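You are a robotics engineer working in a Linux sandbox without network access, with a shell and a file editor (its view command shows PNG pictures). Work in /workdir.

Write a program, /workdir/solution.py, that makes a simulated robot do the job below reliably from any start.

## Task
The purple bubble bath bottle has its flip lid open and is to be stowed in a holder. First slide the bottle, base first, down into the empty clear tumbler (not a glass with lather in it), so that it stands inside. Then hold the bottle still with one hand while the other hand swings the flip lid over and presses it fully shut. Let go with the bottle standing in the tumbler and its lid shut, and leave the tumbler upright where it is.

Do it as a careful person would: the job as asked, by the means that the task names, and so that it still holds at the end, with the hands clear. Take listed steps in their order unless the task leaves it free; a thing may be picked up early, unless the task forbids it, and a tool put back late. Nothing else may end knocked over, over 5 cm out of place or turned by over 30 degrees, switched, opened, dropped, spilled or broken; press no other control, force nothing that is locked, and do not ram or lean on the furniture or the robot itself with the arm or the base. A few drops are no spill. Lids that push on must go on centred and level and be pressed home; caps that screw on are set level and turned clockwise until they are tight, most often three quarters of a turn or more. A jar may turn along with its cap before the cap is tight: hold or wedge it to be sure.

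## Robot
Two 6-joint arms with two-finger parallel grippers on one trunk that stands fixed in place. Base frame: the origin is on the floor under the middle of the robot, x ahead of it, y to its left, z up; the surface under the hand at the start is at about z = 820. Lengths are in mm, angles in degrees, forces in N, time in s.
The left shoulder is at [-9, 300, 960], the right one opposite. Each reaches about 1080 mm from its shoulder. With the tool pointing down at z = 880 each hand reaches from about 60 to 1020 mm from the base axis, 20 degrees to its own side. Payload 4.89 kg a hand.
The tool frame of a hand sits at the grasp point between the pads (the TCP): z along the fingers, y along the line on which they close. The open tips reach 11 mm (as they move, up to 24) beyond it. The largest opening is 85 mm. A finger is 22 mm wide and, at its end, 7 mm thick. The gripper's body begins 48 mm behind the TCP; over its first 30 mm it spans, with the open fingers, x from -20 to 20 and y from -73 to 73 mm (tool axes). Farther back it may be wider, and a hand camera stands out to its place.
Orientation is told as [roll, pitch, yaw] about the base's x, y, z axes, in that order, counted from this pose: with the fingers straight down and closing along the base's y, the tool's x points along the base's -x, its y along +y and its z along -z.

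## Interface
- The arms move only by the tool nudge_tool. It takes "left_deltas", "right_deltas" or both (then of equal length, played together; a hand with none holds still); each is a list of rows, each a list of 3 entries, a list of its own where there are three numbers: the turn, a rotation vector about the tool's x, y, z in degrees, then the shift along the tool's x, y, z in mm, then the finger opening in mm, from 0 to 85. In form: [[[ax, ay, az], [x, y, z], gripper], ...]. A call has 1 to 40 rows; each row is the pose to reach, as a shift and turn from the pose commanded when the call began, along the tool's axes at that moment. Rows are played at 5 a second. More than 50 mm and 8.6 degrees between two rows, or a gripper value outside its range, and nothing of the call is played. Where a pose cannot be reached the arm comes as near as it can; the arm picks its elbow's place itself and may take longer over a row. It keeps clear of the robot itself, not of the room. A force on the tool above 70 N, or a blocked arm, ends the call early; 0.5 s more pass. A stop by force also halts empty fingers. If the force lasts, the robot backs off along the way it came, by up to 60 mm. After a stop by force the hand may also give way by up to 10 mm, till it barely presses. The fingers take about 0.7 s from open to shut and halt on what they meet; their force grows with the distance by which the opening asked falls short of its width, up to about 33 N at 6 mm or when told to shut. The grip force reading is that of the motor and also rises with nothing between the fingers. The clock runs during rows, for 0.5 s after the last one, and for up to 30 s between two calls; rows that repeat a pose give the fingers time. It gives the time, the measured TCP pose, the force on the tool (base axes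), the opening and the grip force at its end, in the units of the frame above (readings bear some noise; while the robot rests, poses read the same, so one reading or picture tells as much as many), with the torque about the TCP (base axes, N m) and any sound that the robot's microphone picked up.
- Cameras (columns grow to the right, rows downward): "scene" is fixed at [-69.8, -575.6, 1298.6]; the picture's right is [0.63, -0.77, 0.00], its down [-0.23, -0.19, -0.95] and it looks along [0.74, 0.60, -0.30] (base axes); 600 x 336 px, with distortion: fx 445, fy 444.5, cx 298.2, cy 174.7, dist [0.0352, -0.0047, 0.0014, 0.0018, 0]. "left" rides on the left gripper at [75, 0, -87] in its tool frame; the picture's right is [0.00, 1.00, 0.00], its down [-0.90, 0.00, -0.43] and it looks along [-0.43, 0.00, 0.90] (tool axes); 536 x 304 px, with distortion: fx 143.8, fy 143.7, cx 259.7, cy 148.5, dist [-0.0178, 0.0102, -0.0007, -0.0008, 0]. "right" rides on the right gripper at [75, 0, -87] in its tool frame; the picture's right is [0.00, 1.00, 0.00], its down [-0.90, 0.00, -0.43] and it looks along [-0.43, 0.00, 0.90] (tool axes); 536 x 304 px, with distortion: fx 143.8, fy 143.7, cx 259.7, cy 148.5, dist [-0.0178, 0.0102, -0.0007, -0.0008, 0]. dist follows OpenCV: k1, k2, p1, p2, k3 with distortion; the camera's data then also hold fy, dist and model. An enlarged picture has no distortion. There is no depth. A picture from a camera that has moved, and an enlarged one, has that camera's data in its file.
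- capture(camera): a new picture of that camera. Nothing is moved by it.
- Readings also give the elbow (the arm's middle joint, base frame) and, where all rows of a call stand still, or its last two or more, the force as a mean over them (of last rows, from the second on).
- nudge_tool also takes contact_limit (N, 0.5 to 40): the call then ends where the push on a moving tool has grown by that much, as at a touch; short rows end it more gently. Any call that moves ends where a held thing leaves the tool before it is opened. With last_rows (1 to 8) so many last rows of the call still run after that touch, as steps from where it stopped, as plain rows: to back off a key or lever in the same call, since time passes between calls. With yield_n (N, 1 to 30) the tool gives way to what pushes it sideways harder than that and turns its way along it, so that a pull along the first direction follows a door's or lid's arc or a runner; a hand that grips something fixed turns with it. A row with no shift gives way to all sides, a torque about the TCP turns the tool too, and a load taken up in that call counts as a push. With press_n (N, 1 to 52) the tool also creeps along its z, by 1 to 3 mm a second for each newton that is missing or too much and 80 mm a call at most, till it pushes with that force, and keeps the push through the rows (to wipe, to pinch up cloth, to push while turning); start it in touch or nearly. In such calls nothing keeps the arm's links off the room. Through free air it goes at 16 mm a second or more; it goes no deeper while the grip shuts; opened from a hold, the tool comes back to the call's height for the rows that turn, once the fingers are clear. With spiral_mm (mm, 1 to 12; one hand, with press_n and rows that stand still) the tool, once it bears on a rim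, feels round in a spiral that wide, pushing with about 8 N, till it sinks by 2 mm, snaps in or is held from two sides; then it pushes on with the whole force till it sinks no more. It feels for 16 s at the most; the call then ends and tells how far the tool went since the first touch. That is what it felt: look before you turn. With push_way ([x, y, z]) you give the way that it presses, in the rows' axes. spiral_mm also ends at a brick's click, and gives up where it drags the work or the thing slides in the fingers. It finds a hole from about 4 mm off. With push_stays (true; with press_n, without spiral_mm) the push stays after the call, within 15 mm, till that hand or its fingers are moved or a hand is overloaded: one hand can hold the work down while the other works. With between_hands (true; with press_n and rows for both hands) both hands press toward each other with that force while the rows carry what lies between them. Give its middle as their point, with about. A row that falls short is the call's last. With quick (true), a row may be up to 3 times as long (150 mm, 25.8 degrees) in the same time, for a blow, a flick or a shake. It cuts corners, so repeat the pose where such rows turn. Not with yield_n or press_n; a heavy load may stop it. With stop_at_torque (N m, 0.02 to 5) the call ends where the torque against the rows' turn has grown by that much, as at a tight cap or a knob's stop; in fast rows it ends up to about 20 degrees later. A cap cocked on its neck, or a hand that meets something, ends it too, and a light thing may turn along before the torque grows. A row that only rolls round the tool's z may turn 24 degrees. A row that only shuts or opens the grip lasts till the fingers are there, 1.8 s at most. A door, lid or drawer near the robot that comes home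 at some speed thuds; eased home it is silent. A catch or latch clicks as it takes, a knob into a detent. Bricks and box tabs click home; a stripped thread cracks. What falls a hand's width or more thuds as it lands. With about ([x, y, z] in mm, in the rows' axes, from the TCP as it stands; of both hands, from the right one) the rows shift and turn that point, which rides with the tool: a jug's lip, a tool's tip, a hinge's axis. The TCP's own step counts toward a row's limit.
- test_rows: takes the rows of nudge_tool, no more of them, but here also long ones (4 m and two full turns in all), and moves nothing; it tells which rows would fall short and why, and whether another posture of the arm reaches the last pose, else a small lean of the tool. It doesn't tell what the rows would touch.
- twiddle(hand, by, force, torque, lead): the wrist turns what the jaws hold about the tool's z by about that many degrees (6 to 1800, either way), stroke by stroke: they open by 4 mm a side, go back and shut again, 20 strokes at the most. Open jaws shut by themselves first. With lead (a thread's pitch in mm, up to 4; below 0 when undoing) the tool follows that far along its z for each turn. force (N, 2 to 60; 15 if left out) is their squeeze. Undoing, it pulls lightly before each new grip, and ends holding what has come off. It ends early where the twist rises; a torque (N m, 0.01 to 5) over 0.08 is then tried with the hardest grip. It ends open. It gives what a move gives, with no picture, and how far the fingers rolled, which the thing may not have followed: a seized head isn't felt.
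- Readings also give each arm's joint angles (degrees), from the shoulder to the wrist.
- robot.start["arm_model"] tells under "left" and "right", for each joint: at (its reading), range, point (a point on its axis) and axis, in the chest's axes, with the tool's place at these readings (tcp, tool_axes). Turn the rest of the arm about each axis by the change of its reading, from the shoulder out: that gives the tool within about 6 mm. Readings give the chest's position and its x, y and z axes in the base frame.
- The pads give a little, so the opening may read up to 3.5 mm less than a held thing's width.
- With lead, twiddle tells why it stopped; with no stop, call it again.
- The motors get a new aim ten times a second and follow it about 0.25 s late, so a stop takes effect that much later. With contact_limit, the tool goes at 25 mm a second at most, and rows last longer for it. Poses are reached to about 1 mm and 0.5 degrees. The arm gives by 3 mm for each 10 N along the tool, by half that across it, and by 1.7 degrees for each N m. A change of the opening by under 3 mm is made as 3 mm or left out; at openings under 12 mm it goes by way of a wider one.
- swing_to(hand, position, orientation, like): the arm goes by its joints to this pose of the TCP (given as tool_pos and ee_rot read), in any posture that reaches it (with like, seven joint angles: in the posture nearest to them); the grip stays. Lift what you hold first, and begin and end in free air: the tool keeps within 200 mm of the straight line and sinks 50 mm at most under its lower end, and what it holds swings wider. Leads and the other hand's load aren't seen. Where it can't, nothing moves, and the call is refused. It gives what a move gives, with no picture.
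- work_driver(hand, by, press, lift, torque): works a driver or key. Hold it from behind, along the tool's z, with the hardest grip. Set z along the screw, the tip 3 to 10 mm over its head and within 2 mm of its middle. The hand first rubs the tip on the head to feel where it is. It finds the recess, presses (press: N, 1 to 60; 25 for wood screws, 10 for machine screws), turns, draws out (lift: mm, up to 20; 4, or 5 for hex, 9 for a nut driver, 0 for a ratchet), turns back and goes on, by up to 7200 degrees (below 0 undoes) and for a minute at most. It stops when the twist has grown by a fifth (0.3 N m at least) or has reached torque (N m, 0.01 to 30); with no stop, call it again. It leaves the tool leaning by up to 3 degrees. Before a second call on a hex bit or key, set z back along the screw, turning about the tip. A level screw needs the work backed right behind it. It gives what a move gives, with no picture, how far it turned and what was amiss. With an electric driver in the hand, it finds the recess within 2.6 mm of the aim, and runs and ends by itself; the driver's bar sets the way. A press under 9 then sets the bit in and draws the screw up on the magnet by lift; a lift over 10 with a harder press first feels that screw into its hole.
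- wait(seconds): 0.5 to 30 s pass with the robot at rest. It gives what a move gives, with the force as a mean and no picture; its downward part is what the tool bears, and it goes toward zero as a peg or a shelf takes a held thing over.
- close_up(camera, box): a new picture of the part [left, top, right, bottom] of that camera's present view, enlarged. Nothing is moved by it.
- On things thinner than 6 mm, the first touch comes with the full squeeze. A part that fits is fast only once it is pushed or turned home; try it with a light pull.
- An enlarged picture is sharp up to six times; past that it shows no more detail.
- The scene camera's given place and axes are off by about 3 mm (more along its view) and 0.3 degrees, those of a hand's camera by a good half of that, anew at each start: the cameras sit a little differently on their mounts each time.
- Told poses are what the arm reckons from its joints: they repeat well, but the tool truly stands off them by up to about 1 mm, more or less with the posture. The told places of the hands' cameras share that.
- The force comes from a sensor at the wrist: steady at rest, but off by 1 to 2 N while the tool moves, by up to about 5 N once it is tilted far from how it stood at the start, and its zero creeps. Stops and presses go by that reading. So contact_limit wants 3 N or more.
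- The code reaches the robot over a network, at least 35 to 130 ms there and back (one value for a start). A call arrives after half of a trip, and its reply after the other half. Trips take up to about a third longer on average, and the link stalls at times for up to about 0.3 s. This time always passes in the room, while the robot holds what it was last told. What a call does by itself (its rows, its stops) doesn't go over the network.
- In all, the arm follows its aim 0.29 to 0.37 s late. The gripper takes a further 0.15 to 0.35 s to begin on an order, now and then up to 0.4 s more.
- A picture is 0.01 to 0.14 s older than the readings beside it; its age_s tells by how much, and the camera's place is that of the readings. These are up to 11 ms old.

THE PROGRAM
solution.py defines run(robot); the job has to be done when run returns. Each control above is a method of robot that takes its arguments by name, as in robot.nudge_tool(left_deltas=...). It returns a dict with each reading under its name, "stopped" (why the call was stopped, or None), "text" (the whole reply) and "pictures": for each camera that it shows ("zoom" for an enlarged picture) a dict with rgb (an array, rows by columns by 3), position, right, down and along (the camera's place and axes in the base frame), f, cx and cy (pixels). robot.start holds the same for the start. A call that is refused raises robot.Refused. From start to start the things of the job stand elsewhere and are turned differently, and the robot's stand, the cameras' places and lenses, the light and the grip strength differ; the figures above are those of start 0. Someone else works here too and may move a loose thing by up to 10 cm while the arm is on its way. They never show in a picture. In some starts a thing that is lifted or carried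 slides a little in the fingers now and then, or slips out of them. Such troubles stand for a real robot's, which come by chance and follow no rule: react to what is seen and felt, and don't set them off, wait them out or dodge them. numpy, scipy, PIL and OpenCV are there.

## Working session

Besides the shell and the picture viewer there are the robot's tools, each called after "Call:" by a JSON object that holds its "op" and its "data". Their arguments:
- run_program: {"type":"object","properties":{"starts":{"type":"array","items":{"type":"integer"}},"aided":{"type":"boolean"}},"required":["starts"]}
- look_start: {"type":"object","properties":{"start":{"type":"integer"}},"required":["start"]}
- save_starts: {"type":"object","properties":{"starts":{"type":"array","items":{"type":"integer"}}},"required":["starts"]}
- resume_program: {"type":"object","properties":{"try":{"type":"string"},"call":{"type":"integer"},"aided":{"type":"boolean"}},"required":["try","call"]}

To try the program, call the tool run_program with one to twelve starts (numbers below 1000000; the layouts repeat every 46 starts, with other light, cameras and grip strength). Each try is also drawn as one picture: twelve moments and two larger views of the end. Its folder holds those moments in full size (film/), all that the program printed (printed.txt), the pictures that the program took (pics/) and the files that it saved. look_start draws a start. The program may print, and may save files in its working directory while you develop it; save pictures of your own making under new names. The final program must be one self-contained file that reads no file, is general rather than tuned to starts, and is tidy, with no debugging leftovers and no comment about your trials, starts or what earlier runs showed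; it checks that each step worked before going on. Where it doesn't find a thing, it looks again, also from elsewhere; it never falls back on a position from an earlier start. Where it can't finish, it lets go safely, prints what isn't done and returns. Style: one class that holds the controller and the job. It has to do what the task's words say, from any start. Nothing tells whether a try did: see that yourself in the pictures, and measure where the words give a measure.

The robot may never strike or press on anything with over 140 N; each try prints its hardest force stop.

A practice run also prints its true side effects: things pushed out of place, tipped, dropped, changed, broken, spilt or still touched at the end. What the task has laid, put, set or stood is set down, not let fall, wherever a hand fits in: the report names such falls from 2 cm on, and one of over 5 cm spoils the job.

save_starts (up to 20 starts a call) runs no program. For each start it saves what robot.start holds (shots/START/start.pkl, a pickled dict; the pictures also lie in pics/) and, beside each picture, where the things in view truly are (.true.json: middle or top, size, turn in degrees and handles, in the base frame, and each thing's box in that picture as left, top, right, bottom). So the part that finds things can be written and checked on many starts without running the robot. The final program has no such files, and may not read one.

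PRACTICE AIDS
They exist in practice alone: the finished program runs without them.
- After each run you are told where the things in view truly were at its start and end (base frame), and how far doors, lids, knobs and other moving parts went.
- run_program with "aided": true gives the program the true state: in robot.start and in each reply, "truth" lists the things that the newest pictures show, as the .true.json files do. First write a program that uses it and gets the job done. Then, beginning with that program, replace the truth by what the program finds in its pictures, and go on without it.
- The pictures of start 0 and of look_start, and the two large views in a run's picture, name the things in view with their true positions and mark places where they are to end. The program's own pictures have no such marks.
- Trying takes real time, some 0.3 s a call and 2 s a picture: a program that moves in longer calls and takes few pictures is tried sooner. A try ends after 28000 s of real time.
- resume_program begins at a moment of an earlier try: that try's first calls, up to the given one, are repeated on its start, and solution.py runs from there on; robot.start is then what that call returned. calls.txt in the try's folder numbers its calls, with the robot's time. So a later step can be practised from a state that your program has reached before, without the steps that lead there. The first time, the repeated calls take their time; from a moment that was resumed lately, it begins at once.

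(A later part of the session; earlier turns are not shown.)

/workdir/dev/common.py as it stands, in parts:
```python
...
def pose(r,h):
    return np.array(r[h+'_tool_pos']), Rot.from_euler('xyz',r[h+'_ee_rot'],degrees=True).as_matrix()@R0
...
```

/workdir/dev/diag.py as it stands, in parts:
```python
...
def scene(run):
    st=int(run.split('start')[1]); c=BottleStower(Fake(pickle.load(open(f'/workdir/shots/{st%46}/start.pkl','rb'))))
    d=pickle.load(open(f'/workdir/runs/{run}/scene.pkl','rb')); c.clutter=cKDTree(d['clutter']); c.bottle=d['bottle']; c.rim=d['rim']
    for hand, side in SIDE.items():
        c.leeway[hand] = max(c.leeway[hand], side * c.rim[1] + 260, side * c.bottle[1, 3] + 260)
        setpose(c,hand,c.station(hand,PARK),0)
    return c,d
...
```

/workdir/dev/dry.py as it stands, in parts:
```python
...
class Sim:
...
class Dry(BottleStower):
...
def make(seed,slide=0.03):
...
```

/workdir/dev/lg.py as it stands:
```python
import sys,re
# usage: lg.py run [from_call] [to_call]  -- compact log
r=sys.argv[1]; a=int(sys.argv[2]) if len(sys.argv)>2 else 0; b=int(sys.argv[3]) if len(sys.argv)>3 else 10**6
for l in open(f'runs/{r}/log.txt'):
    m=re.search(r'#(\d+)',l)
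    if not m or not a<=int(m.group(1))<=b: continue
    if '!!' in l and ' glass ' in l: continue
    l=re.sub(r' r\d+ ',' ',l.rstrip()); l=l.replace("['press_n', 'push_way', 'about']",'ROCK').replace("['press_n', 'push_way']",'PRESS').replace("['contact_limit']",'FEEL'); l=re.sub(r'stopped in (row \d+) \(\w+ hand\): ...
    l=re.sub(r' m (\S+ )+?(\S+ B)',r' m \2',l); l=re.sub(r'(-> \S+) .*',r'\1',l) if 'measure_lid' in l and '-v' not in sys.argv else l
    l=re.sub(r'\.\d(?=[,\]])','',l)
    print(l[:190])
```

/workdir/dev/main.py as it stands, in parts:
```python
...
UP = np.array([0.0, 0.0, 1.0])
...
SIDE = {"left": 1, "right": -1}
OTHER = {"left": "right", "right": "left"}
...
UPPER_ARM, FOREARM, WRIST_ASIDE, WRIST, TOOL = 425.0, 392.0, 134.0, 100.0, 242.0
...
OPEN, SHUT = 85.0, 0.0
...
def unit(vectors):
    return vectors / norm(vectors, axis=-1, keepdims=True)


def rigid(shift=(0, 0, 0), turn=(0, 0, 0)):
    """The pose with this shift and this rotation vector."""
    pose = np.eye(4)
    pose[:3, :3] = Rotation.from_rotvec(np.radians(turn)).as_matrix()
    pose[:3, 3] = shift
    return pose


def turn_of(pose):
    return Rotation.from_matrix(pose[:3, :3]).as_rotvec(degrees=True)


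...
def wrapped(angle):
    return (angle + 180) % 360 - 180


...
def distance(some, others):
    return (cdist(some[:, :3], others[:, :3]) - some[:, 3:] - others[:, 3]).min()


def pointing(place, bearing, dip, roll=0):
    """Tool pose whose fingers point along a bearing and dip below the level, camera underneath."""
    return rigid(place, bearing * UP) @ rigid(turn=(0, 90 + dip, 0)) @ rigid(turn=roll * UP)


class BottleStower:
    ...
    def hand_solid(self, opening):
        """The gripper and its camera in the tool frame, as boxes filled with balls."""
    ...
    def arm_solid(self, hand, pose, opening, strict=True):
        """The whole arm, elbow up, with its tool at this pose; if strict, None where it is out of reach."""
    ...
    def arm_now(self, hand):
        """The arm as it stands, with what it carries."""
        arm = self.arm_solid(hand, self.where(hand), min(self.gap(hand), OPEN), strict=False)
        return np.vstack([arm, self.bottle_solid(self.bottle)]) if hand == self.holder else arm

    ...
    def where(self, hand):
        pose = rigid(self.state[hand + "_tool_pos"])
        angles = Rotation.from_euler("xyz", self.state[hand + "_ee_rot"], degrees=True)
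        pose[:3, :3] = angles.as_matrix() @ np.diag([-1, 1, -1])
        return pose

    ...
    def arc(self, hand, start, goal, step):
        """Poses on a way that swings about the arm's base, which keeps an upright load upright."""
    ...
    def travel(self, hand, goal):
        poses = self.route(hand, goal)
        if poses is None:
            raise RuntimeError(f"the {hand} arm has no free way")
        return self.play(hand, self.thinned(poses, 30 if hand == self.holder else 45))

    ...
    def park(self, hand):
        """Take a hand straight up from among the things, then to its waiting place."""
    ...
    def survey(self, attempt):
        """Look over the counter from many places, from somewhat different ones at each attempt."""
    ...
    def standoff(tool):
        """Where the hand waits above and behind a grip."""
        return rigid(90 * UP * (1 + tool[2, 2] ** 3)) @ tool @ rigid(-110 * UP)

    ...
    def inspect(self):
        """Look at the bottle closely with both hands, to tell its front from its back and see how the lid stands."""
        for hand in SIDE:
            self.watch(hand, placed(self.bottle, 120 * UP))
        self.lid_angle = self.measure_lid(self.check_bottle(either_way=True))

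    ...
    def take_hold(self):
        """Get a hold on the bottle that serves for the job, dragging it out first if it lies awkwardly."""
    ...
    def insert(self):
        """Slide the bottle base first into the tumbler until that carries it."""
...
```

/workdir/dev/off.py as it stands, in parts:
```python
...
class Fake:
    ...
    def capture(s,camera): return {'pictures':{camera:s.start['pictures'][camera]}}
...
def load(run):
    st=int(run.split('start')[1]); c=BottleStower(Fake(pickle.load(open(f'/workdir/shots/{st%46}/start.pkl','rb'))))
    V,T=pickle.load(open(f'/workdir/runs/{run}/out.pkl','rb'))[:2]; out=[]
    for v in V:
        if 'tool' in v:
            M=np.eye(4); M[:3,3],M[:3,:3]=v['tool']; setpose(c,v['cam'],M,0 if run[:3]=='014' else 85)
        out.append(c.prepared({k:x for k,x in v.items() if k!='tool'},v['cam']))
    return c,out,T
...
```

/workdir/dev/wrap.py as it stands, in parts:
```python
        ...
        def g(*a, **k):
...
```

```bash
cd /workdir && python dev/lg.py 028_start33 0 222 | cut -c1-170 | grep -v "check_bottle\|measure_lid" | head -50
```

```text
#39 t45 find_tumbler m /0.64 /0.63 /0.37 /0.27 Terr [-2, -0] lid 110/110
#39 t45 find_bottle m 0.54 B [541, 617, 819] yaw 38 tilt 0.7 err [1, 4, -0] 0 ttilt 0 Terr [-2, -0] lid 110/110
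#45 t78 plan_grip left bearing 90 dip 46 cost 21.8 allow 6 h 109 drag None
#65 t119 close_on B [539, 610, 821] yaw 36 tilt 0.5 err [-0, -1, 0] -2 ttilt 0 Terr [-2, -0] lid 110/110 grip [1, -2, 109] gap 66.3
#69 t122 check_held m 0.66 B [538, 610, 931] yaw 37 tilt 0.8 err [-0, -0, 2] -1 ttilt 0 Terr [-2, -0] lid 110/110 grip [1, -3, 107] gap 66.3
#79 t155 check_held m 0.56/0.68 B [346, 376, 965] yaw -144 tilt 0.8 err [-1, 1, 2] -1 ttilt 1 Terr [-2, -0] lid 110/110 grip [0, -1, 108] gap 66.3
#83 t158 check_held m 0.58/0.78 B [347, 376, 925] yaw -144 tilt 0.2 err [-1, 0, 1] -1 ttilt 0 Terr [-0, 0] lid 110/110 grip [-0, -2, 108] gap 66.3
     #84 left FEEL [346, 378, 973] F [-0, 1, -6] gap 66.3 stopped in row 15 (left hand): the force on the tool changed by as much as  []
#87 t162 check_held m 0.49/0.74 B [347, 375, 864] yaw -143 tilt 0.1 err [-1, -0, 0] -0 ttilt 0 Terr [-0, 1] lid 110/110 grip [-1, -3, 109] gap 66.3
     #88 left ROCK [344, 383, 970] F [-1, 1, 15] gap 66.3  []
     #89 left ROCK [343, 383, 970] F [-1, 2, 15] gap 66.3  []
     #90 left ROCK [343, 383, 970] F [-1, 1, 14] gap 66.3  []
#90 t166 seat B [347, 376, 861] yaw -143 tilt 2.7 err [-0, -0, 0] -0 ttilt 3 Terr [-0, -0] lid 110/110 grip [-1, -3, 109] gap 66.3
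#93 t166 check_held m 0.49 B [347, 376, 861] yaw -143 tilt 2.9 err [-0, 0, 1] -0 ttilt 3 Terr [-0, -0] lid 110/110 grip [-0, -2, 108] gap 66.3
#99 t180 check_held m 0.46 B [349, 375, 862] yaw -144 tilt 3.0 err [-0, -0, 3] -1 ttilt 3 Terr [-1, -0] lid 110/110 grip [-0, -3, 106] gap 66.3
     #102 right FEEL [345, 381, 1069] F [-0, -0, 1] gap 0.0 stopped in row 6 (right hand): the force on the tool changed by as much as  ['heard: click']
     #103 right PRESS [345, 381, 1068] F [-0, 0, 14] gap 0.0  []
#105 t195 swing_lid B [349, 375, 862] yaw -144 tilt 3.0 err [-0, -0, 4] -1 ttilt 3 Terr [-1, -0] lid 0/-0 grip [-0, -3, 106] gap 66.3
#105 t195 attempt B [349, 375, 862] yaw -144 tilt 3.0 err [-0, -0, 4] -1 ttilt 3 Terr [-1, -0] lid 0/-0 grip [-0, -3, 106] gap 66.3
     #107 left [] [344, 383, 967] F [1, 1, 0] gap 85.2 stopped in row 1 (left hand): the arm was blocked (arm near the robot's bod []
#107 t198 let_go B [349, 375, 862] yaw -144 tilt 3.0 err [0, -0, 4] -1 ttilt 3 Terr [-1, -0] lid 0/-0
#107 t198 clear_hands B [349, 375, 862] yaw -144 tilt 3.0 err [0, -0, 4] -1 ttilt 3 Terr [-1, -0] lid 0/-0
#110 t210 clear_hands B [349, 375, 862] yaw -144 tilt 3.0 err [0, -0, 4] -1 ttilt 3 Terr [-1, -0] lid 0/-0
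#145 t248 find_tumbler m /0.13 B [349, 375, 862] yaw -144 tilt 3.0 err [0, -0, 4] -1 ttilt 3 Terr [-1, -0] lid 0/-0
#145 t248 attempt B [349, 375, 862] yaw -144 tilt 3.0 err [0, -0, 4] -1 ttilt 3 Terr [-1, -0] lid 0/-0
#145 t248 clear_hands B [349, 375, 862] yaw -144 tilt 3.0 err [0, -0, 4] -1 ttilt 3 Terr [-1, -0] lid 0/-0
#179 t286 find_tumbler m /0.14 B [349, 375, 862] yaw -144 tilt 3.0 err [0, -0, 4] -1 ttilt 3 Terr [-1, -0] lid 0/-0
#179 t286 attempt B [349, 375, 862] yaw -144 tilt 3.0 err [0, -0, 4] -1 ttilt 3 Terr [-1, -0] lid 0/-0
#179 t286 clear_hands B [349, 375, 862] yaw -144 tilt 3.0 err [0, -0, 4] -1 ttilt 3 Terr [-1, -0] lid 0/-0
#213 t323 find_tumbler m /0.19 B [349, 375, 862] yaw -144 tilt 3.0 err [0, -0, 4] -1 ttilt 3 Terr [-3, 0] lid 0/-0
#213 t323 find_bottle m 0.44 B [348, 378, 855] yaw -144 tilt 3.5 err [-0, 2, -1] -1 ttilt 3 Terr [-3, 0] lid 0/-0
#219 t354 attempt B [348, 374, 858] yaw -144 tilt 3.3 err [-0, -1, 1] -1 ttilt 3 Terr [-3, 0] lid 0/-0
#222 t366 clear_hands B [348, 374, 858] yaw -144 tilt 3.3 err [-0, -1, 1] -1 ttilt 3 Terr [-3, 0] lid 0/-0
```

View /workdir/runs/028_start73/film/04_99s.png

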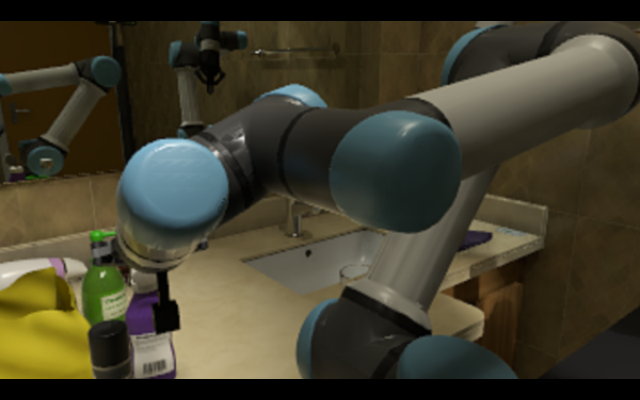

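```bash
cd /workdir && cat dev/kin_body.py | head -60; cat > /tmp/r73.py <<'EOF'
import sys; sys.path.insert(0,'/workdir/dev')
from dry import *
import main
src=open('/workdir/dev/main.py').read()
d=pickle.load(open('/workdir/runs/028_start73/scene.pkl','rb')); d.pop('views')
d['bottle']=rigid((525.4,556,820),75*UP)
start=pickle.load(open('/workdir/shots/27/start.pkl','rb'))
sim=Sim(start,d,np.random.default_rng(0),0); c=Dry(sim); sim.c=c
def joints(hand,pose):
    side, fingers, base = SIDE[hand], pose[:3, 2], c.base(hand)
    wrist = pose[:3, 3] - TOOL * fingers; offset = wrist - base
    swing = np.arctan2(offset[1], offset[0]) + side * np.arcsin(min(1, WRIST_ASIDE / norm(offset[:2])))
    ahead = np.array([np.cos(swing), np.sin(swing), 0]); inward = side * np.array([ahead[1], -ahead[0], 0]); link = unit(side * np.cross(inward, fingers))
    out, up = (offset - WRIST * link) @ ahead, (offset - WRIST * link)[2]
    bend = np.arccos(np.clip((out ** 2 + up ** 2 - UPPER_ARM ** 2 - FOREARM ** 2)/ (2 * UPPER_ARM * FOREARM), -1, 1))
    lean = np.arctan2(out, up) - np.arctan2(FOREARM * np.sin(bend), UPPER_ARM + FOREARM * np.cos(bend))
    j = np.degrees([swing, lean, bend, lean + bend + np.pi / 2 - np.arctan2(link @ ahead, link[2]),np.arccos(np.clip(fingers @ inward, -1, 1)),np.arctan2(link @ pose[:3, 1], -link @ pose[:3, 0])])
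    j[3] = wrapped(j[3] - 103) + 103
    return j.round().astype(int).tolist()
pl=c.play
def play(h,poses,**o):
    if c.clutter is not None:
        print(h,sys._getframe(2).f_code.co_name,len(poses))
        for p in poses[::3]+poses[-1:]: print('    ',p[:3,3].round(),joints(h,p))
    return pl(h,poses,**o)
c.play=play
c.survey(0); c.inspect(); c.take_hold()
EOF
python /tmp/r73.py | tail -62
```

```text
UP=np.array([0,0,1.])
def ik(s,p,R):
    B=np.array([60,-420.*s,960]); z=R[:,2]; d=p-242*z-B
    rr=np.hypot(d[0],d[1])
    if rr<140: return None
    phi=np.arctan2(d[1],d[0])-np.arcsin(s*134/rr)
    u=np.array([np.cos(phi),np.sin(phi),0]); n=np.array([-u[1],u[0],0])
    a=np.cross(z,n); a/=np.linalg.norm(a)
    P=d-100*a; r,h=P@u,P[2]
    c=(r*r+h*h-425**2-392**2)/(2*425*392)
    if abs(c)>1: return None
    q4=np.arccos(c); q2=np.arctan2(r,h)-np.arctan2(392*np.sin(q4),425+392*c)
    q5=q2+q4+np.pi/2-np.arctan2(a@u,a[2]); q5=(q5+np.radians(76.5))%(2*np.pi)-np.radians(76.5)
    q6=np.arccos(s*z@n); q7=s*np.arctan2(np.cross(-a,R[:,0])@z,-a@R[:,0])
    return np.degrees([s*phi,q2,q4,q5,q6,q7])
LO=np.array([-170,-95,15,-60,15,-165]);HI=np.array([170,112,158,266,165,165])
def ok(s,p,R):
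    q=ik(s,p,R); return q is not None and (q>LO).all() and (q<HI).all()
     [ 432.  492. 1145.] [61, -38, 124, 91, 50, 64]
     [ 423.  543. 1111.] [76, -40, 132, 87, 39, 87]
     [ 397.  587. 1078.] [91, -38, 137, 74, 32, 118]
     [ 397.  587. 1078.] [91, -38, 137, 74, 32, 118]
right watch 32
     [ 349. -325. 1299.] [-9, -25, 85, 62, 89, -11]
     [ 406. -280. 1268.] [-2, -21, 90, 76, 86, -11]
     [ 454. -223. 1239.] [5, -16, 94, 90, 84, -11]
     [ 496. -159. 1213.] [11, -11, 96, 103, 82, -11]
     [ 530.  -89. 1188.] [17, -4, 96, 115, 79, -12]
     [ 555.  -14. 1166.] [22, 3, 95, 127, 77, -13]
     [ 567.   66. 1146.] [27, 11, 93, 137, 74, -14]
     [ 569.  149. 1128.] [32, 19, 88, 146, 72, -14]
     [ 562.  233. 1111.] [37, 27, 83, 154, 69, -15]
     [ 544.  317. 1096.] [41, 36, 75, 160, 66, -16]
     [ 512.  399. 1082.] [46, 45, 65, 165, 63, -17]
     [ 501.  426. 1078.] [47, 48, 61, 166, 62, -17]
right close_on 3
     [ 501.  426. 1095.] [47, 48, 60, 164, 62, -17]
     [ 501.  426. 1130.] [47, 46, 57, 160, 62, -17]
right park 32
     [ 512.  399. 1133.] [46, 43, 61, 159, 63, -17]
     [ 544.  317. 1142.] [41, 34, 71, 155, 66, -16]
     [ 562.  233. 1152.] [37, 26, 79, 149, 69, -15]
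     [ 569.  149. 1164.] [32, 18, 85, 141, 72, -14]
     [ 567.   66. 1177.] [27, 10, 89, 133, 74, -14]
     [ 555.  -14. 1192.] [22, 3, 92, 123, 77, -13]
     [ 530.  -89. 1210.] [17, -4, 93, 112, 79, -12]
     [ 496. -159. 1229.] [11, -10, 93, 100, 82, -11]
     [ 454. -223. 1251.] [5, -16, 92, 88, 84, -11]
     [ 406. -280. 1274.] [-2, -21, 89, 75, 86, -11]
     [ 349. -325. 1301.] [-9, -25, 85, 62, 89, -11]
     [ 330. -340. 1310.] [-12, -26, 83, 58, 90, -12]
left close_on 21
     [ 397.  587. 1085.] [91, -38, 136, 73, 32, 118]
     [ 455.  618. 1138.] [77, -34, 137, 122, 30, 70]
     [ 524.  640. 1138.] [58, -17, 137, 175, 53, 26]
     [ 569.  633. 1140.] [40, -7, 133, 190, 83, 7]
     [ 574.  589. 1142.] [22, -2, 129, 191, 114, -8]
     [ 543.  517. 1142.] [4, -1, 126, 176, 143, -32]
     [ 498.  453. 1108.] [-7, -3, 127, 142, 157, -70]
     [ 498.  453. 1053.] [-7, 3, 131, 152, 157, -70]
right watch 26
     [ 350. -324. 1301.] [-9, -24, 85, 62, 88, -12]
     [ 410. -277. 1275.] [-3, -20, 88, 73, 83, -16]
     [ 462. -223. 1253.] [2, -14, 89, 84, 78, -19]
     [ 517. -150. 1228.] [7, -7, 89, 95, 72, -25]
     [ 564.  -66. 1206.] [12, 2, 87, 106, 64, -31]
     [ 597.   20. 1186.] [17, 12, 82, 114, 57, -38]
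     [ 616.  107. 1170.] [21, 22, 75, 118, 49, -45]
     [ 624.  190. 1155.] [25, 33, 65, 119, 41, -54]
     [ 620.  269. 1140.] [29, 44, 52, 115, 33, -65]
     [ 618.  295. 1135.] [30, 48, 46, 111, 31, -69]
left close_on 7
     [ 499.  456. 1040.] [-7, 5, 132, 156, 157, -69]
     [501. 466. 999.] [-5, 12, 134, 168, 156, -66]
     [504. 475. 959.] [-4, 19, 136, 180, 156, -63]
     [504. 475. 959.] [-4, 19, 136, 180, 156, -63]
left close_on 6
     [507. 488. 953.] [-2, 21, 136, 186, 155, -59]
     [517. 526. 937.] [3, 27, 135, 200, 152, -48]
     [524. 552. 927.] [7, 30, 134, 207, 149, -43]
```

```bash
cd /workdir && cat >> /tmp/r73.py <<'EOF'
print('self distances')
T=c.where('left')
for nm,p in (('standoff',c.standoff(T)),('back85',T@rigid(-85*UP)),('grip',T)):
    for op in (0,46,69):
        a=c.arm_solid('left',p,op,False); n=len(c.hand_solid(op))
        print(nm,op,round(distance(a[:n],a[n:n+7])),round(distance(a[:n],a[n+7:n+15])),round(distance(a[:n],a[n+15:n+17])))
pickle.dump(T,open('/tmp/T73.pkl','wb'))
EOF
python /tmp/r73.py | tail -10; python - <<'EOF'
import pickle
s=pickle.load(open('/workdir/shots/27/start.pkl','rb'))
import json
print(json.dumps(s['arm_model']['left'])[:1800])
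EOF
grep -n "test_rows" -r dev/*.py | head
```

```text
self distances
standoff 0 298 15 15
standoff 46 298 9 15
standoff 69 298 6 15
back85 0 259 16 15
back85 46 259 10 15
back85 69 259 7 15
grip 0 233 26 17
grip 46 233 21 17
grip 69 233 18 17
{"at": [-21.03, -22.51, 0.0, 90.77, 68.26, 89.97, -21.04], "range": [[-170.0, 170.0], [-95.0, 112.0], [0.0, 0.0], [2.0, 164.0], [-66.0, 273.0], [-170.0, 170.0], [-175.0, 175.0]], "point": [[60.0, 420.0, 0.0], [109.5, 291.2, 0.0], [109.5, 291.2, 0.0], [-89.4, 355.1, 392.6], [250.5, 485.7, 537.9], [296.1, 367.2, 537.9], [389.4, 403.0, 437.9]], "axis": [[0.0, 0.0, -1.0], [-0.3589, 0.9334, 0.0], [0.0, 0.0, 0.0], [-0.3589, 0.9334, 0.0], [0.3589, -0.9334, 0.0], [0.9334, 0.3589, 0.0002], [-0.0004, 0.0004, 1.0]], "slides": [false, false, false, false, false, false, false], "tcp": [389.5, 403.0, 295.8], "tool_axes": [[-1.0, 0.0002, -0.0004], [0.0002, 1.0, -0.0004], [0.0004, -0.0004, -1.0]]}
```

```bash
cd /workdir && cat > dev/exp_self.py <<'EOF'


def run(robot):
    c = BottleStower(robot); s = robot.start
    for h in SIDE: print(h, s[h+'_tool_pos'], s[h+'_ee_rot'], s[h+'_joint angles'], s[h+'_finger_gap'], s[h+'_force'])
    print(s['text'][:600])
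    for rows in ([[[0,0,0],[0,0,0],69]], [[[0,0,0],[0,0,30],0]], [[[0,0,-20],[0,0,0],0]], [[[0,0,20],[0,0,0],0]], [[[0,0,45],[0,0,0],0]],[[[0,0,-45],[0,0,0],0]],[[[20,0,0],[0,0,0],0]],[[[-20,0,0],[0,0,0],0]]):
        r = robot.test_rows(left_deltas=rows); print(rows, list(r), r['text'][:500])
    for cam in ('scene',):
        robot.capture(camera=cam)
EOF
cat dev/main.py dev/exp_self.py > solution.py
```

```text
(no output)
```

Call:
{"op": "resume_program", "data": {"try": "028_start73", "call": 49}}

```text
start 73: the program ran to its end; ended at 108 s after 12 calls; force stops 0; side effects: none; picture: runs/029_start73/film.png
truly, at the start (base frame, mm): bubble bath bottle middle [526.0, 555.0, 908.0], turned 75.0 degrees; spare tumbler middle [481.0, 150.0, 866.0], turned -152.0 degrees; bubble bath bottle flip lid middle [497.0, 563.0, 1014.0], turned to 110.0 degrees (shut 0.0, open 150.0); lid middle [430.0, 638.0, 964.0], turned -90.0 degrees; white lid middle [685.0, 495.0, 1030.0], turned -60.0 degrees; deodorant can middle [430.0, 638.0, 897.0], turned -90.0 degrees
truly, at the end (base frame, mm): bubble bath bottle middle [526.0, 555.0, 908.0], turned 75.0 degrees; spare tumbler middle [481.0, 150.0, 866.0], turned -152.0 degrees; bubble bath bottle flip lid middle [497.0, 563.0, 1014.0], turned to 110.0 degrees (shut 0.0, open 150.0); white lid middle [685.0, 495.0, 1030.0], turned -60.0 degrees; lid middle [430.0, 638.0, 964.0], turned -90.0 degrees; water bottle middle [685.0, 495.0, 926.0], turned -60.0 degrees; deodorant can middle [430.0, 638.0, 897.0], turned -90.0 degrees; dish soap pump middle [773.0, 549.0, 991.0], slid to -0.0 (shut 0.0, open 15.0); dish soap bottle middle [775.0, 555.0, 889.0], turned -70.0 degrees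; paper bag middle [672.0, 697.0, 881.0]; top right drawer middle [531.0, 470.0, 664.0], slid to 0.0 (shut 0.0, open 380.0)
truly, parts that move: bubble bath bottle flip lid turns from 0 (shut) to 150 (open) degrees: 110 at the start, 110 to 110 on the way, 110 at the end; dish soap pump slides from 0 (shut) to 15 (open) mm: -0 at the start, -0 to -0 on the way, -0 at the end; foam soap pump slides from 0 (shut) to 15 (open) mm: -0 at the start, -0 to -0 on the way, -0 at the end; tap lever turns from 0 (shut) to 25 (open) degrees: -0 at the start, -0 to -0 on the way, -0 at the end; temperature lever turns from -45 (shut) to 45 (open) degrees: -3 at the start, -3 to -3 on the way, -3 at the end; socket lid turns from 0 (shut) to 100 (open) degrees: -0 at the start, -0 to -0 on the way, -0 at the end; top right drawer slides from 0 (shut) to 380 (open) mm: 0 at the start, 0 to 0 on the way, 0 at the end
left [497.4, 452.4, 1053.4] [0.2, -67.9, 74.8] [7.4, 3.0, 0.0, 130.9, 152.1, 156.7, 70.2] 0.0 [-1.3, -1.5, -1.7]
right [330.0, -339.6, 1310.3] [-0.1, 0.0, 0.0] [-11.8, -25.6, 0.0, 83.4, 57.8, 90.1, -11.8] 0.0 [-0.2, -0.1, 0.7]
t: 107.2
left_tool_pos: [497.4, 452.4, 1053.4]
left_ee_rot: [0.2, -67.9, 74.8]
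left_force: [-1.3, -1.5, -1.7]
left_moment: [0.3, -0.12, -0.05]
left_finger_gap: 0.0
left_finger_force: 28.3
left_joint angles: [7.4, 3.0, 0.0, 130.9, 152.1, 156.7, 70.2]
left_elbow: [80.9, 409.9, 1384.0]
right_tool_pos: [330.0, -339.6, 1310.3]
right_ee_rot: [-0.1, 0.0, 0.0]
right_force: [-0.2, -0.1, 0.7]
right_moment: [0.0, -0.03, -0.01]
right_finger_gap: 0.0
right_finger_force: 27.9
right_joint angles: [-11.8, -25.6, 0.0, 83.4, 57.8, 90.1, -11.8]
right_elbow: [-118.9, -376.0, 1343.0]
left joints allow a turn about
[[[0, 0, 0], [0, 0, 0], 69]] ['stopped', 'text', 'every row is in reach', 'pictures'] every row is in reach
[[[0, 0, 0], [0, 0, 30], 0]] ['stopped', 'text', 'every row is in reach', 'pictures'] every row is in reach
[[[0, 0, -20], [0, 0, 0], 0]] ['stopped', 'text', 'every row is in reach', 'pictures'] every row is in reach
[[[0, 0, 20], [0, 0, 0], 0]] ['stopped', 'text', 'every row is in reach', 'pictures'] every row is in reach
[[[0, 0, 45], [0, 0, 0], 0]] ['stopped', 'text', 'every row is in reach', 'pictures'] every row is in reach
[[[0, 0, -45], [0, 0, 0], 0]] ['stopped', 'text', 'every row is in reach', 'pictures'] every row is in reach
[[[20, 0, 0], [0, 0, 0], 0]] ['stopped', 'text', 'every row is in reach', 'pictures'] every row is in reach
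[[[-20, 0, 0], [0, 0, 0], 0]] ['stopped', 'text', 'every row is in reach', 'pictures'] every row is in reach
```

```bash
cd /workdir && ls runs/029_start73/pics | tail -5; ls runs/029_start73/film; python - <<'EOF'
from PIL import Image
import glob
f=sorted(glob.glob('/workdir/runs/029_start73/pics/*scene.png'))[-1]; g=sorted(glob.glob('/workdir/runs/029_start73/pics/*left.png'))
a=Image.open(f); print(a.size,g[-1:])
a=a.resize((1200,672),Image.LANCZOS); a.save('/workdir/view/self73.png')
EOF
```

```text
064_right.png
065_scene.json
065_scene.png
074_scene.json
074_scene.png
00_0s.png
01_6s.png
02_17s.png
03_24s.png
04_30s.png
05_44s.png
06_70s.png
07_94s.png
08_99s.png
09_107s.png
10_108s.png
11_108s.png
(600, 336) ['/workdir/runs/029_start73/pics/063_left.png']
```

View /workdir/view/self73.png

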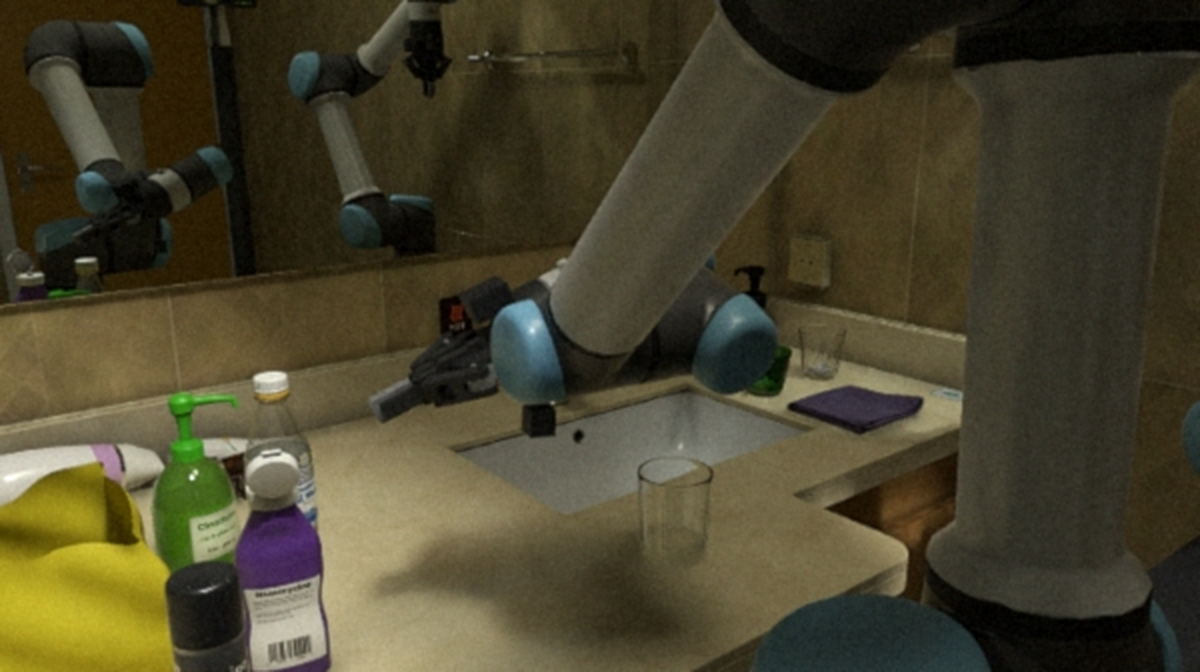

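```bash
cd /workdir && cat > dev/exp_self.py <<'EOF'


def run(robot):
    c = BottleStower(robot); s = robot.start
    for h in SIDE: print(h, s[h+'_tool_pos'], s[h+'_ee_rot'], s[h+'_joint angles'], s[h+'_finger_gap'], s[h+'_force'])
    print(s['text'][-700:])
    a, b = c.arm_now('left'), c.arm_now('right')
    D = cdist(a[:, :3], b[:, :3]) - a[:, 3:] - b[:, 3]; i, j = np.unravel_index(D.argmin(), D.shape); print(D.min(), i - len(a), j - len(b), a[i], b[j])
    for h, rows in (('left', [[[0,0,0],[0,0,-15*k],85] for k in range(1, 7)]), ('right', [[[0,0,0],[0,0,-15*k],0] for k in range(1, 7)])):
        r = robot.test_rows(**{h + '_deltas': rows}); print(h, r['text'][:500])
EOF
cat dev/main.py dev/exp_self.py > solution.py; sed -n 100,112p runs/028_start33/calls.txt
```

```text
100 182.4 s nudge_tool
101 185.3 s nudge_tool
102 187.1 s nudge_tool
103 189.8 s nudge_tool
104 191.7 s nudge_tool
105 194.8 s nudge_tool
106 196.9 s nudge_tool
107 197.6 s nudge_tool
108 202.9 s nudge_tool
109 204.8 s nudge_tool
110 209.7 s nudge_tool
111 209.8 s capture
112 209.9 s capture
```

Call:
{"op": "resume_program", "data": {"try": "028_start33", "call": 105}}

```text
start 33: the program ran to its end; ended at 195 s after 5 calls; force stops 0; side effects: shower gel is still touched; picture: runs/030_start33/film.png
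truly, at the start (base frame, mm): bubble bath bottle middle [539.0, 613.0, 908.0], turned 38.0 degrees; spare tumbler middle [349.0, 377.0, 866.0], turned -88.0 degrees; bubble bath bottle flip lid middle [521.0, 636.0, 1014.0], turned to 110.0 degrees (shut 0.0, open 150.0); white lid middle [685.0, 495.0, 1030.0], turned -60.0 degrees; lid middle [430.0, 628.0, 964.0], turned -90.0 degrees; deodorant can middle [430.0, 628.0, 897.0], turned -90.0 degrees; dish soap pump middle [773.0, 549.0, 991.0], slid to -0.0 (shut 0.0, open 15.0); water bottle middle [685.0, 495.0, 926.0], turned -60.0 degrees; paper bag middle [672.0, 697.0, 881.0]; face cloth middle [677.0, 694.0, 833.0], its own corners [[618.0, 756.0, 825.0], [614.0, 747.0, 830.0], [599.0, 737.0, 832.0], [620.0, 756.0, 840.0]], 28% lying open; dish soap bottle middle [775.0, 555.0, 889.0], turned -70.0 degrees
truly, at the end (base frame, mm): bubble bath bottle middle [347.0, 380.0, 945.0], turned -143.0 degrees; spare tumbler middle [349.0, 376.0, 866.0], turned -85.0 degrees; bubble bath bottle flip lid middle [344.0, 384.0, 1038.0], turned to -0.0 degrees (shut 0.0, open 150.0); lid middle [430.0, 628.0, 964.0], turned -90.0 degrees; deodorant can middle [430.0, 628.0, 897.0], turned -90.0 degrees; water bottle middle [685.0, 495.0, 926.0], turned -60.0 degrees; white lid middle [685.0, 495.0, 1030.0], turned -60.0 degrees; top right drawer middle [531.0, 470.0, 664.0], slid to 0.0 (shut 0.0, open 380.0)
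truly, parts that move: bubble bath bottle flip lid turns from 0 (shut) to 150 (open) degrees: 110 at the start, -0 to 110.4 on the way, -0 at the end; dish soap pump slides from 0 (shut) to 15 (open) mm: -0 at the start, -0 to -0 on the way, -0 at the end; tap lever turns from 0 (shut) to 25 (open) degrees: -0 at the start, -0 to -0 on the way, -0 at the end; temperature lever turns from -45 (shut) to 45 (open) degrees: -3 at the start, -3 to -3 on the way, -3 at the end; top right drawer slides from 0 (shut) to 380 (open) mm: 0 at the start, 0 to 0 on the way, 0 at the end; hair dryer switch slides from 0 (shut) to 22 (open) mm: -0 at the start, -0 to -0 on the way, -0 at the end; brown hair clip wing turns from 0 (shut) to 50 (open) degrees: -0 at the start, -0 to -0 on the way, -0 at the end; top left drawer slides from 0 (shut) to 380 (open) mm: 0 at the start, 0 to 0 on the way, 0 at the end
left [343.9, 383.6, 967.4] [0.3, -46.2, -55.3] [-69.3, -46.5, 0.0, 146.3, 69.4, 53.3, -134.8] 66.3 [0.3, 2.2, -0.5]
right [302.0, 327.1, 1129.1] [-6.7, -44.9, 93.7] [56.2, 21.6, 0.0, 86.5, 149.8, 70.4, -27.3] 0.0 [-0.9, 1.4, 1.2]
ce: 32.9
left_joint angles: [-69.3, -46.5, 0.0, 146.3, 69.4, 53.3, -134.8]
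left_elbow: [-42.1, 129.2, 1253.0]
right_tool_pos: [302.0, 327.1, 1129.1]
right_ee_rot: [-6.7, -44.9, 93.7]
right_force: [-0.9, 1.4, 1.2]
right_moment: [-0.31, -0.07, -0.11]
right_finger_gap: 0.0
right_finger_force: 23.8
right_joint angles: [56.2, 21.6, 0.0, 86.5, 149.8, 70.4, -27.3]
right_elbow: [141.0, -286.1, 1355.1]
right hand out of reach, approached as far as the arm can: row 12 (row 12: the arm would meet the other arm; short by 11.0 mm and 5.0 degrees)
right joints allow a turn about the tool's z of: [200.0, 0.0]
chest position: [-0.1, 0.1, 960.0]
chest axes: [[1.0, 0.0, 0.0], [0.0, 1.0, 0.0], [0.0, 0.0, 1.0]]
42.10608034205609 -14 -3 [  94.70208804  132.51144649 1204.00025504   62.        ] [ 243.20561781   93.96711796 1232.81248689   52.        ]
left left hand would fall short: row 1, 2, 3, 4, 5, 6 (row 1: the arm would meet the robot's body; short by 15.0 mm and 0.0 degrees; no clear posture reaches the last pose from here; it does with the tool turned by [-6.0, 9.0, -11.0] degrees about the base axes)
right right hand would fall short: row 1, 2, 3, 4, 5, 6 (row 1: the arm would meet the other arm; short by 15.0 mm and 0.0 degrees; another posture of the arm reaches the last pose)
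```

```bash
cd /workdir && cat > dev/exp_self.py <<'EOF'


def run(robot):
    import pickle
    c = BottleStower(robot); rng = np.random.default_rng(1); out = []
    for h in SIDE: c.fingers(h, SHUT); c.park(h)
    def probe(hand, goal):
        start = c.where(hand)
        if c.arm_solid(hand, goal, SHUT) is None: return 0
        way = c.arc(hand, start, goal, 10)
        if any(c.arm_solid(hand, p, SHUT) is None for p in way[::3]): return 0
        way = [way[int(k)] for k in np.linspace(0, len(way) - 1, 40)]
        rows = [[turn_of(inv(start) @ p).tolist(), (inv(start) @ p)[:3, 3].tolist(), 0] for p in way]
        try: text = robot.test_rows(**{hand + '_deltas': rows})['text']
        except robot.Refused as e: text = 'REFUSED ' + str(e)
        out.append((hand, c.where(OTHER[hand]), way, text)); return 1
    for hand in SIDE:
        n = 0
        while n < 130:
            n += probe(hand, pointing((rng.uniform(200, 600), SIDE[hand] * rng.uniform(-250, 700), rng.uniform(900, 1200)), rng.uniform(-130, 130), rng.uniform(10, 70), rng.choice([0, 0, 0, 90, -90])))
    pickle.dump(out, open('probe.pkl', 'wb'))
    for spot, bearing, dip in (((350, 380, 1150), -40, 46), ((500, 100, 1150), -30, 35), ((480, 200, 1150), 30, 35), ((520, -100, 1150), -70, 22), ((750, 100, 1150), -20, 35)):
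        try: c.travel('left', pointing(spot, bearing, dip))
        except RuntimeError as e: print(e); continue
        n = 0
        while n < 50:
            n += probe('right', pointing(np.add(spot, rng.normal(size=3) * (130, 130, 80) + (-50, 30, 60)), rng.uniform(-20, 110), rng.uniform(25, 90), rng.choice([0, 0, 90, -90])))
        pickle.dump(out, open('probe.pkl', 'wb'))
EOF
cat dev/main.py dev/exp_self.py > solution.py; wc -l /tmp/dry_a.txt
```

```text
146 /tmp/dry_a.txt
```

Call:
{"op": "run_program", "data": {"starts": [27]}}

```text
start 27: the program ran to its end; ended at 66 s after 471 calls; force stops 0; side effects: none; picture: runs/031_start27/film.png
truly, at the start (base frame, mm): bubble bath bottle middle [526.0, 555.0, 908.0], turned 75.0 degrees; spare tumbler middle [481.0, 150.0, 866.0], turned -152.0 degrees; bubble bath bottle flip lid middle [497.0, 563.0, 1014.0], turned to 110.0 degrees (shut 0.0, open 150.0); lid middle [430.0, 638.0, 964.0], turned -90.0 degrees; white lid middle [685.0, 495.0, 1030.0], turned -60.0 degrees; deodorant can middle [430.0, 638.0, 897.0], turned -90.0 degrees
truly, at the end (base frame, mm): bubble bath bottle middle [526.0, 555.0, 908.0], turned 75.0 degrees; spare tumbler middle [481.0, 150.0, 866.0], turned -152.0 degrees; bubble bath bottle flip lid middle [497.0, 563.0, 1014.0], turned to 110.0 degrees (shut 0.0, open 150.0); white lid middle [685.0, 495.0, 1030.0], turned -60.0 degrees
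truly, parts that move: bubble bath bottle flip lid turns from 0 (shut) to 150 (open) degrees: 110 at the start, 110 to 110 on the way, 110 at the end; tap lever turns from 0 (shut) to 25 (open) degrees: -0 at the start, -0 to -0 on the way, -0 at the end
the left arm has no free way
```

```bash
cd /workdir && cat > dev/probe.py <<'EOF'
import sys; sys.path.insert(0,'/workdir/dev')
from dry import *
import re,collections
st,which,sim,c=make(0)
P=pickle.load(open('/workdir/runs/031_start27/probe.pkl','rb'))
def joints(hand,pose):
    side, fingers, base = SIDE[hand], pose[:3, 2], c.base(hand)
    wrist = pose[:3, 3] - TOOL * fingers; offset = wrist - base
    swing = np.arctan2(offset[1], offset[0]) + side * np.arcsin(min(1, WRIST_ASIDE / norm(offset[:2])))
    ahead = np.array([np.cos(swing), np.sin(swing), 0]); inward = side * np.array([ahead[1], -ahead[0], 0]); link = unit(side * np.cross(inward, fingers))
    out, up = (offset - WRIST * link) @ ahead, (offset - WRIST * link)[2]
    bend = np.arccos(np.clip((out ** 2 + up ** 2 - UPPER_ARM ** 2 - FOREARM ** 2)/ (2 * UPPER_ARM * FOREARM), -1, 1))
    lean = np.arctan2(out, up) - np.arctan2(FOREARM * np.sin(bend), UPPER_ARM + FOREARM * np.cos(bend))
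    j = np.degrees([side*swing, lean, bend, lean + bend + np.pi / 2 - np.arctan2(link @ ahead, link[2]),np.arccos(np.clip(fingers @ inward, -1, 1)),np.arctan2(link @ pose[:3, 1], -link @ pose[:3, 0])])
    j[3] = wrapped(j[3] - 103) + 103
    return j.round().astype(int).tolist()
def first(text):
    m=re.search(r'\(row (\d+): ([^;]*);',text)
    return (int(m.group(1))-1,m.group(2)) if m else (40,'ok' if 'every row' in text else text[:60])
if __name__=='__main__':
    print(collections.Counter(first(p[3])[1] for p in P))
    for hand,other,way,text in P:
        k,why=first(text)
        if 'body' in why:
            a=c.arm_solid(hand,way[k],0,False); print(hand,k,joints(hand,way[k]),'elbow',a[-13,:3].round(),'wrist',a[-1,:3].round(),'tcp',way[k][:3,3].round())
EOF
python dev/probe.py | head -70
```

```text
Counter({'ok': 366, 'the arm would meet the other arm': 70, 'joint 6 at its end (1 is at the shoulder)': 19, "the arm would meet the robot's body": 3, 'joint 3 at its end (1 is at the shoulder)': 2})
left 28 [98, -34, 132, 40, 68, -75] elbow [ 227.  204. 1313.] wrist [ 163.  641. 1174.] tcp [ 279.  465. 1054.]
right 37 [68, -54, 130, 66, 70, -28] elbow [  53.  -50. 1209.] wrist [ 235. -493. 1287.] tcp [ 296. -425. 1063.]
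right 38 [-86, -5, 131, 172, 107, 104] elbow [ -76. -443. 1384.] wrist [ -47.  -59. 1223.] tcp [  35.  101. 1062.]
```

```bash
cd /workdir && cat > /tmp/p2.py <<'EOF'
import sys; sys.path.insert(0,'/workdir/dev')
from probe import *
n=0
for hand,other,way,text in P:
    k,why=first(text)
    if 'joint' in why and n<12: n+=1; print(hand,k,joints(hand,way[max(k-1,0)]),joints(hand,way[k]),joints(hand,way[-1]),why[:8])
def seg(h,p):
    a=c.arm_solid(h,p,0,False); n=len(c.hand_solid(0)); return dict(hand=a[:n],upper=a[n:n+7],fore=a[n+7:n+15],wrist=a[n+15:])
stop=collections.defaultdict(list); free=collections.defaultdict(list)
for hand,other,way,text in P:
    k,why=first(text); B=seg(OTHER[hand],other)
    def dd(p):
        A=seg(hand,p); return {tuple(sorted((i,j))):min(distance(A[i],B[j]),distance(A[j],B[i])) for i in A for j in B}
    if 'other arm' in why:
        d=dd(way[k]); key=min(d,key=d.get); stop[key].append(round(d[key]))
    for p in way[:max(k-1,0):2]+([way[-1]] if k==40 else []):
        d=dd(p); key=min(d,key=d.get); free[key].append(round(d[key]))
for k in stop: print(k,'stop',sorted(stop[k]),'free',sorted(free[k])[:8])
EOF
python /tmp/p2.py
```

```text
left 35 [-35, 14, 78, 105, 64, 139] [-37, 15, 77, 105, 63, 144] [-41, 21, 71, 100, 61, 163] joint 6 
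left 34 [40, -20, 105, 61, 56, -127] [41, -20, 106, 63, 55, -133] [46, -19, 112, 79, 49, -160] joint 6 
left 36 [58, -3, 113, 43, 58, -94] [60, -2, 114, 44, 55, -97] [64, 2, 115, 48, 47, -105] joint 6 
left 36 [-37, 22, 86, 87, 121, 135] [-38, 24, 85, 89, 122, 140] [-41, 29, 83, 96, 125, 153] joint 6 
right 39 [39, 10, 94, 80, 63, 133] [40, 12, 94, 83, 61, 138] [40, 12, 94, 83, 61, 138] joint 6 
right 38 [-23, -3, 106, 121, 47, -148] [-24, -3, 105, 120, 46, -152] [-25, -2, 105, 119, 45, -158] joint 6 
right 36 [-43, 3, 100, 122, 65, -131] [-45, 4, 100, 122, 64, -135] [-49, 7, 98, 122, 62, -147] joint 6 
right 39 [-23, 27, 104, 152, 51, -146] [-24, 29, 103, 151, 50, -151] [-24, 29, 103, 151, 50, -151] joint 6 
right 31 [54, -16, 98, 51, 57, 111] [56, -16, 99, 52, 55, 115] [67, -14, 107, 77, 44, 157] joint 6 
right 39 [-37, 1, 114, 80, 128, -129] [-39, 2, 115, 83, 130, -134] [-39, 2, 115, 83, 130, -134] joint 6 
right 32 [57, 2, 120, 60, 46, 90] [58, 4, 120, 62, 43, 93] [69, 17, 124, 86, 24, 122] joint 6 
right 34 [48, -12, 105, 67, 60, 122] [49, -11, 106, 70, 58, 127] [55, -8, 111, 84, 52, 151] joint 6 
('hand', 'wrist') stop [-24, -23, -23, -21, -20, -20, -19, -19, -19, -18, -18, -17, -17, -16, -15, -14, -13, -11, -11, -9, -8, -5, -5, -5, -5, -4, 0, 2, 2, 3, 7, 7, 11, 12] free [-13, -5, -2, -2, 1, 2, 3, 4]
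('upper', 'wrist') stop [9] free [6, 12, 24, 32, 42, 55, 69, 72]
('hand', 'hand') stop [-45, -38, -37, -37, -31, -30, -30, -30, -27, -26, -25, -20, -18, -15, -14, -13, -12, -11, -10, -9, -8, -8, -7, -5, -1, 49] free [-43, -42, -42, -42, -41, -37, -37, -35]
('wrist', 'wrist') stop [-41, -38, -33, -28, -28, -26, -25, -21] free [-5, -3, 5, 13, 14, 15, 16, 20]
('fore', 'hand') stop [8] free [27, 47, 54, 66, 472]
```

```bash
cd /workdir && cat > dev/exp_self.py <<'EOF'


def run(robot):
    import pickle
    c = BottleStower(robot); rng = np.random.default_rng(2); out = []
    for h in SIDE: c.fingers(h, SHUT); c.park(h)
    def probe(hand, goal, want=None):
        start = c.where(hand); a = c.arm_solid(hand, goal, SHUT)
        if a is None or want and not want(a): return 0
        way = c.arc(hand, start, goal, 10)
        if any(c.arm_solid(hand, p, SHUT) is None or norm(turn_of(inv(start) @ p)) > 172 for p in way[::3]): return 0
        way = [way[int(k)] for k in np.linspace(0, len(way) - 1, 40)]
        rows = [[turn_of(inv(start) @ p).tolist(), (inv(start) @ p)[:3, 3].tolist(), 0] for p in way]
        try: text = robot.test_rows(**{hand + '_deltas': rows})['text']
        except robot.Refused as e: text = 'REFUSED ' + str(e)
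        out.append((hand, c.where(OTHER[hand]), way, text)); return 1
    for hand in SIDE:
        n = 0
        while n < 60:
            n += probe(hand, pointing((rng.uniform(150, 500), SIDE[hand] * rng.uniform(100, 750), rng.uniform(900, 1250)), rng.uniform(-130, 130), rng.uniform(10, 80), rng.choice([0, 0, 0, 90, -90])), lambda a: norm(a[-13, :2]) < 130)
        while n < 110:
            n += probe(hand, pointing((rng.uniform(50, 400), SIDE[hand] * rng.uniform(-250, 600), rng.uniform(900, 1250)), rng.uniform(-130, 130), rng.uniform(10, 80), rng.choice([0, 0, 0, 90, -90])), lambda a: a[:-19, 0].min() < 160 or a[-4:, 0].min() < 100 and abs(a[-4:, 1]).min() < 250)
    pickle.dump(out, open('probe.pkl', 'wb'))
    for spot, bearing, dip in (((350, 400, 1100), -45, 46), ((400, 450, 1120), -20, 46), ((500, 500, 1150), 0, 35)):
        try: c.travel('left', pointing(spot, bearing, dip))
        except RuntimeError as e: print(e); continue
        n = 0; up = c.arm_now('left')[-19:-4]
        while n < 50:
            n += probe('right', pointing(np.add((300, 300, 1150), rng.normal(size=3) * (100, 130, 80)), rng.uniform(20, 120), rng.uniform(25, 90), rng.choice([0, 0, 90, -90])), lambda a: distance(a, up) < 30)
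        pickle.dump(out, open('probe.pkl', 'wb'))
EOF
cat dev/main.py dev/exp_self.py > solution.py; wc -l /tmp/dry_a.txt
```

```text
163 /tmp/dry_a.txt
```

Call:
{"op": "run_program", "data": {"starts": [27], "aided": true}}

```text
start 27: the program ran to its end; ended at 55 s after 380 calls; force stops 0; side effects: none; picture: runs/032_start27/film.png
truly, at the start (base frame, mm): bubble bath bottle middle [526.0, 555.0, 908.0], turned 75.0 degrees; spare tumbler middle [481.0, 150.0, 866.0], turned -152.0 degrees; bubble bath bottle flip lid middle [497.0, 563.0, 1014.0], turned to 110.0 degrees (shut 0.0, open 150.0); lid middle [430.0, 638.0, 964.0], turned -90.0 degrees; white lid middle [685.0, 495.0, 1030.0], turned -60.0 degrees; deodorant can middle [430.0, 638.0, 897.0], turned -90.0 degrees
truly, at the end (base frame, mm): bubble bath bottle middle [526.0, 555.0, 908.0], turned 75.0 degrees; spare tumbler middle [481.0, 150.0, 866.0], turned -152.0 degrees; bubble bath bottle flip lid middle [497.0, 563.0, 1014.0], turned to 110.0 degrees (shut 0.0, open 150.0); white lid middle [685.0, 495.0, 1030.0], turned -60.0 degrees; lid middle [430.0, 638.0, 964.0], turned -90.0 degrees; deodorant can middle [430.0, 638.0, 897.0], turned -90.0 degrees; water bottle middle [685.0, 495.0, 926.0], turned -60.0 degrees; dish soap pump middle [773.0, 549.0, 991.0], slid to -0.0 (shut 0.0, open 15.0); paper bag middle [672.0, 697.0, 881.0]; dish soap bottle middle [775.0, 555.0, 889.0], turned -70.0 degrees; face cloth middle [677.0, 694.0, 833.0], its own corners [[618.0, 756.0, 825.0], [614.0, 747.0, 830.0], [599.0, 737.0, 832.0], [620.0, 756.0, 840.0]], 28% lying open
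truly, parts that move: bubble bath bottle flip lid turns from 0 (shut) to 150 (open) degrees: 110 at the start, 110 to 110 on the way, 110 at the end; dish soap pump slides from 0 (shut) to 15 (open) mm: -0 at the start, -0 to -0 on the way, -0 at the end
```

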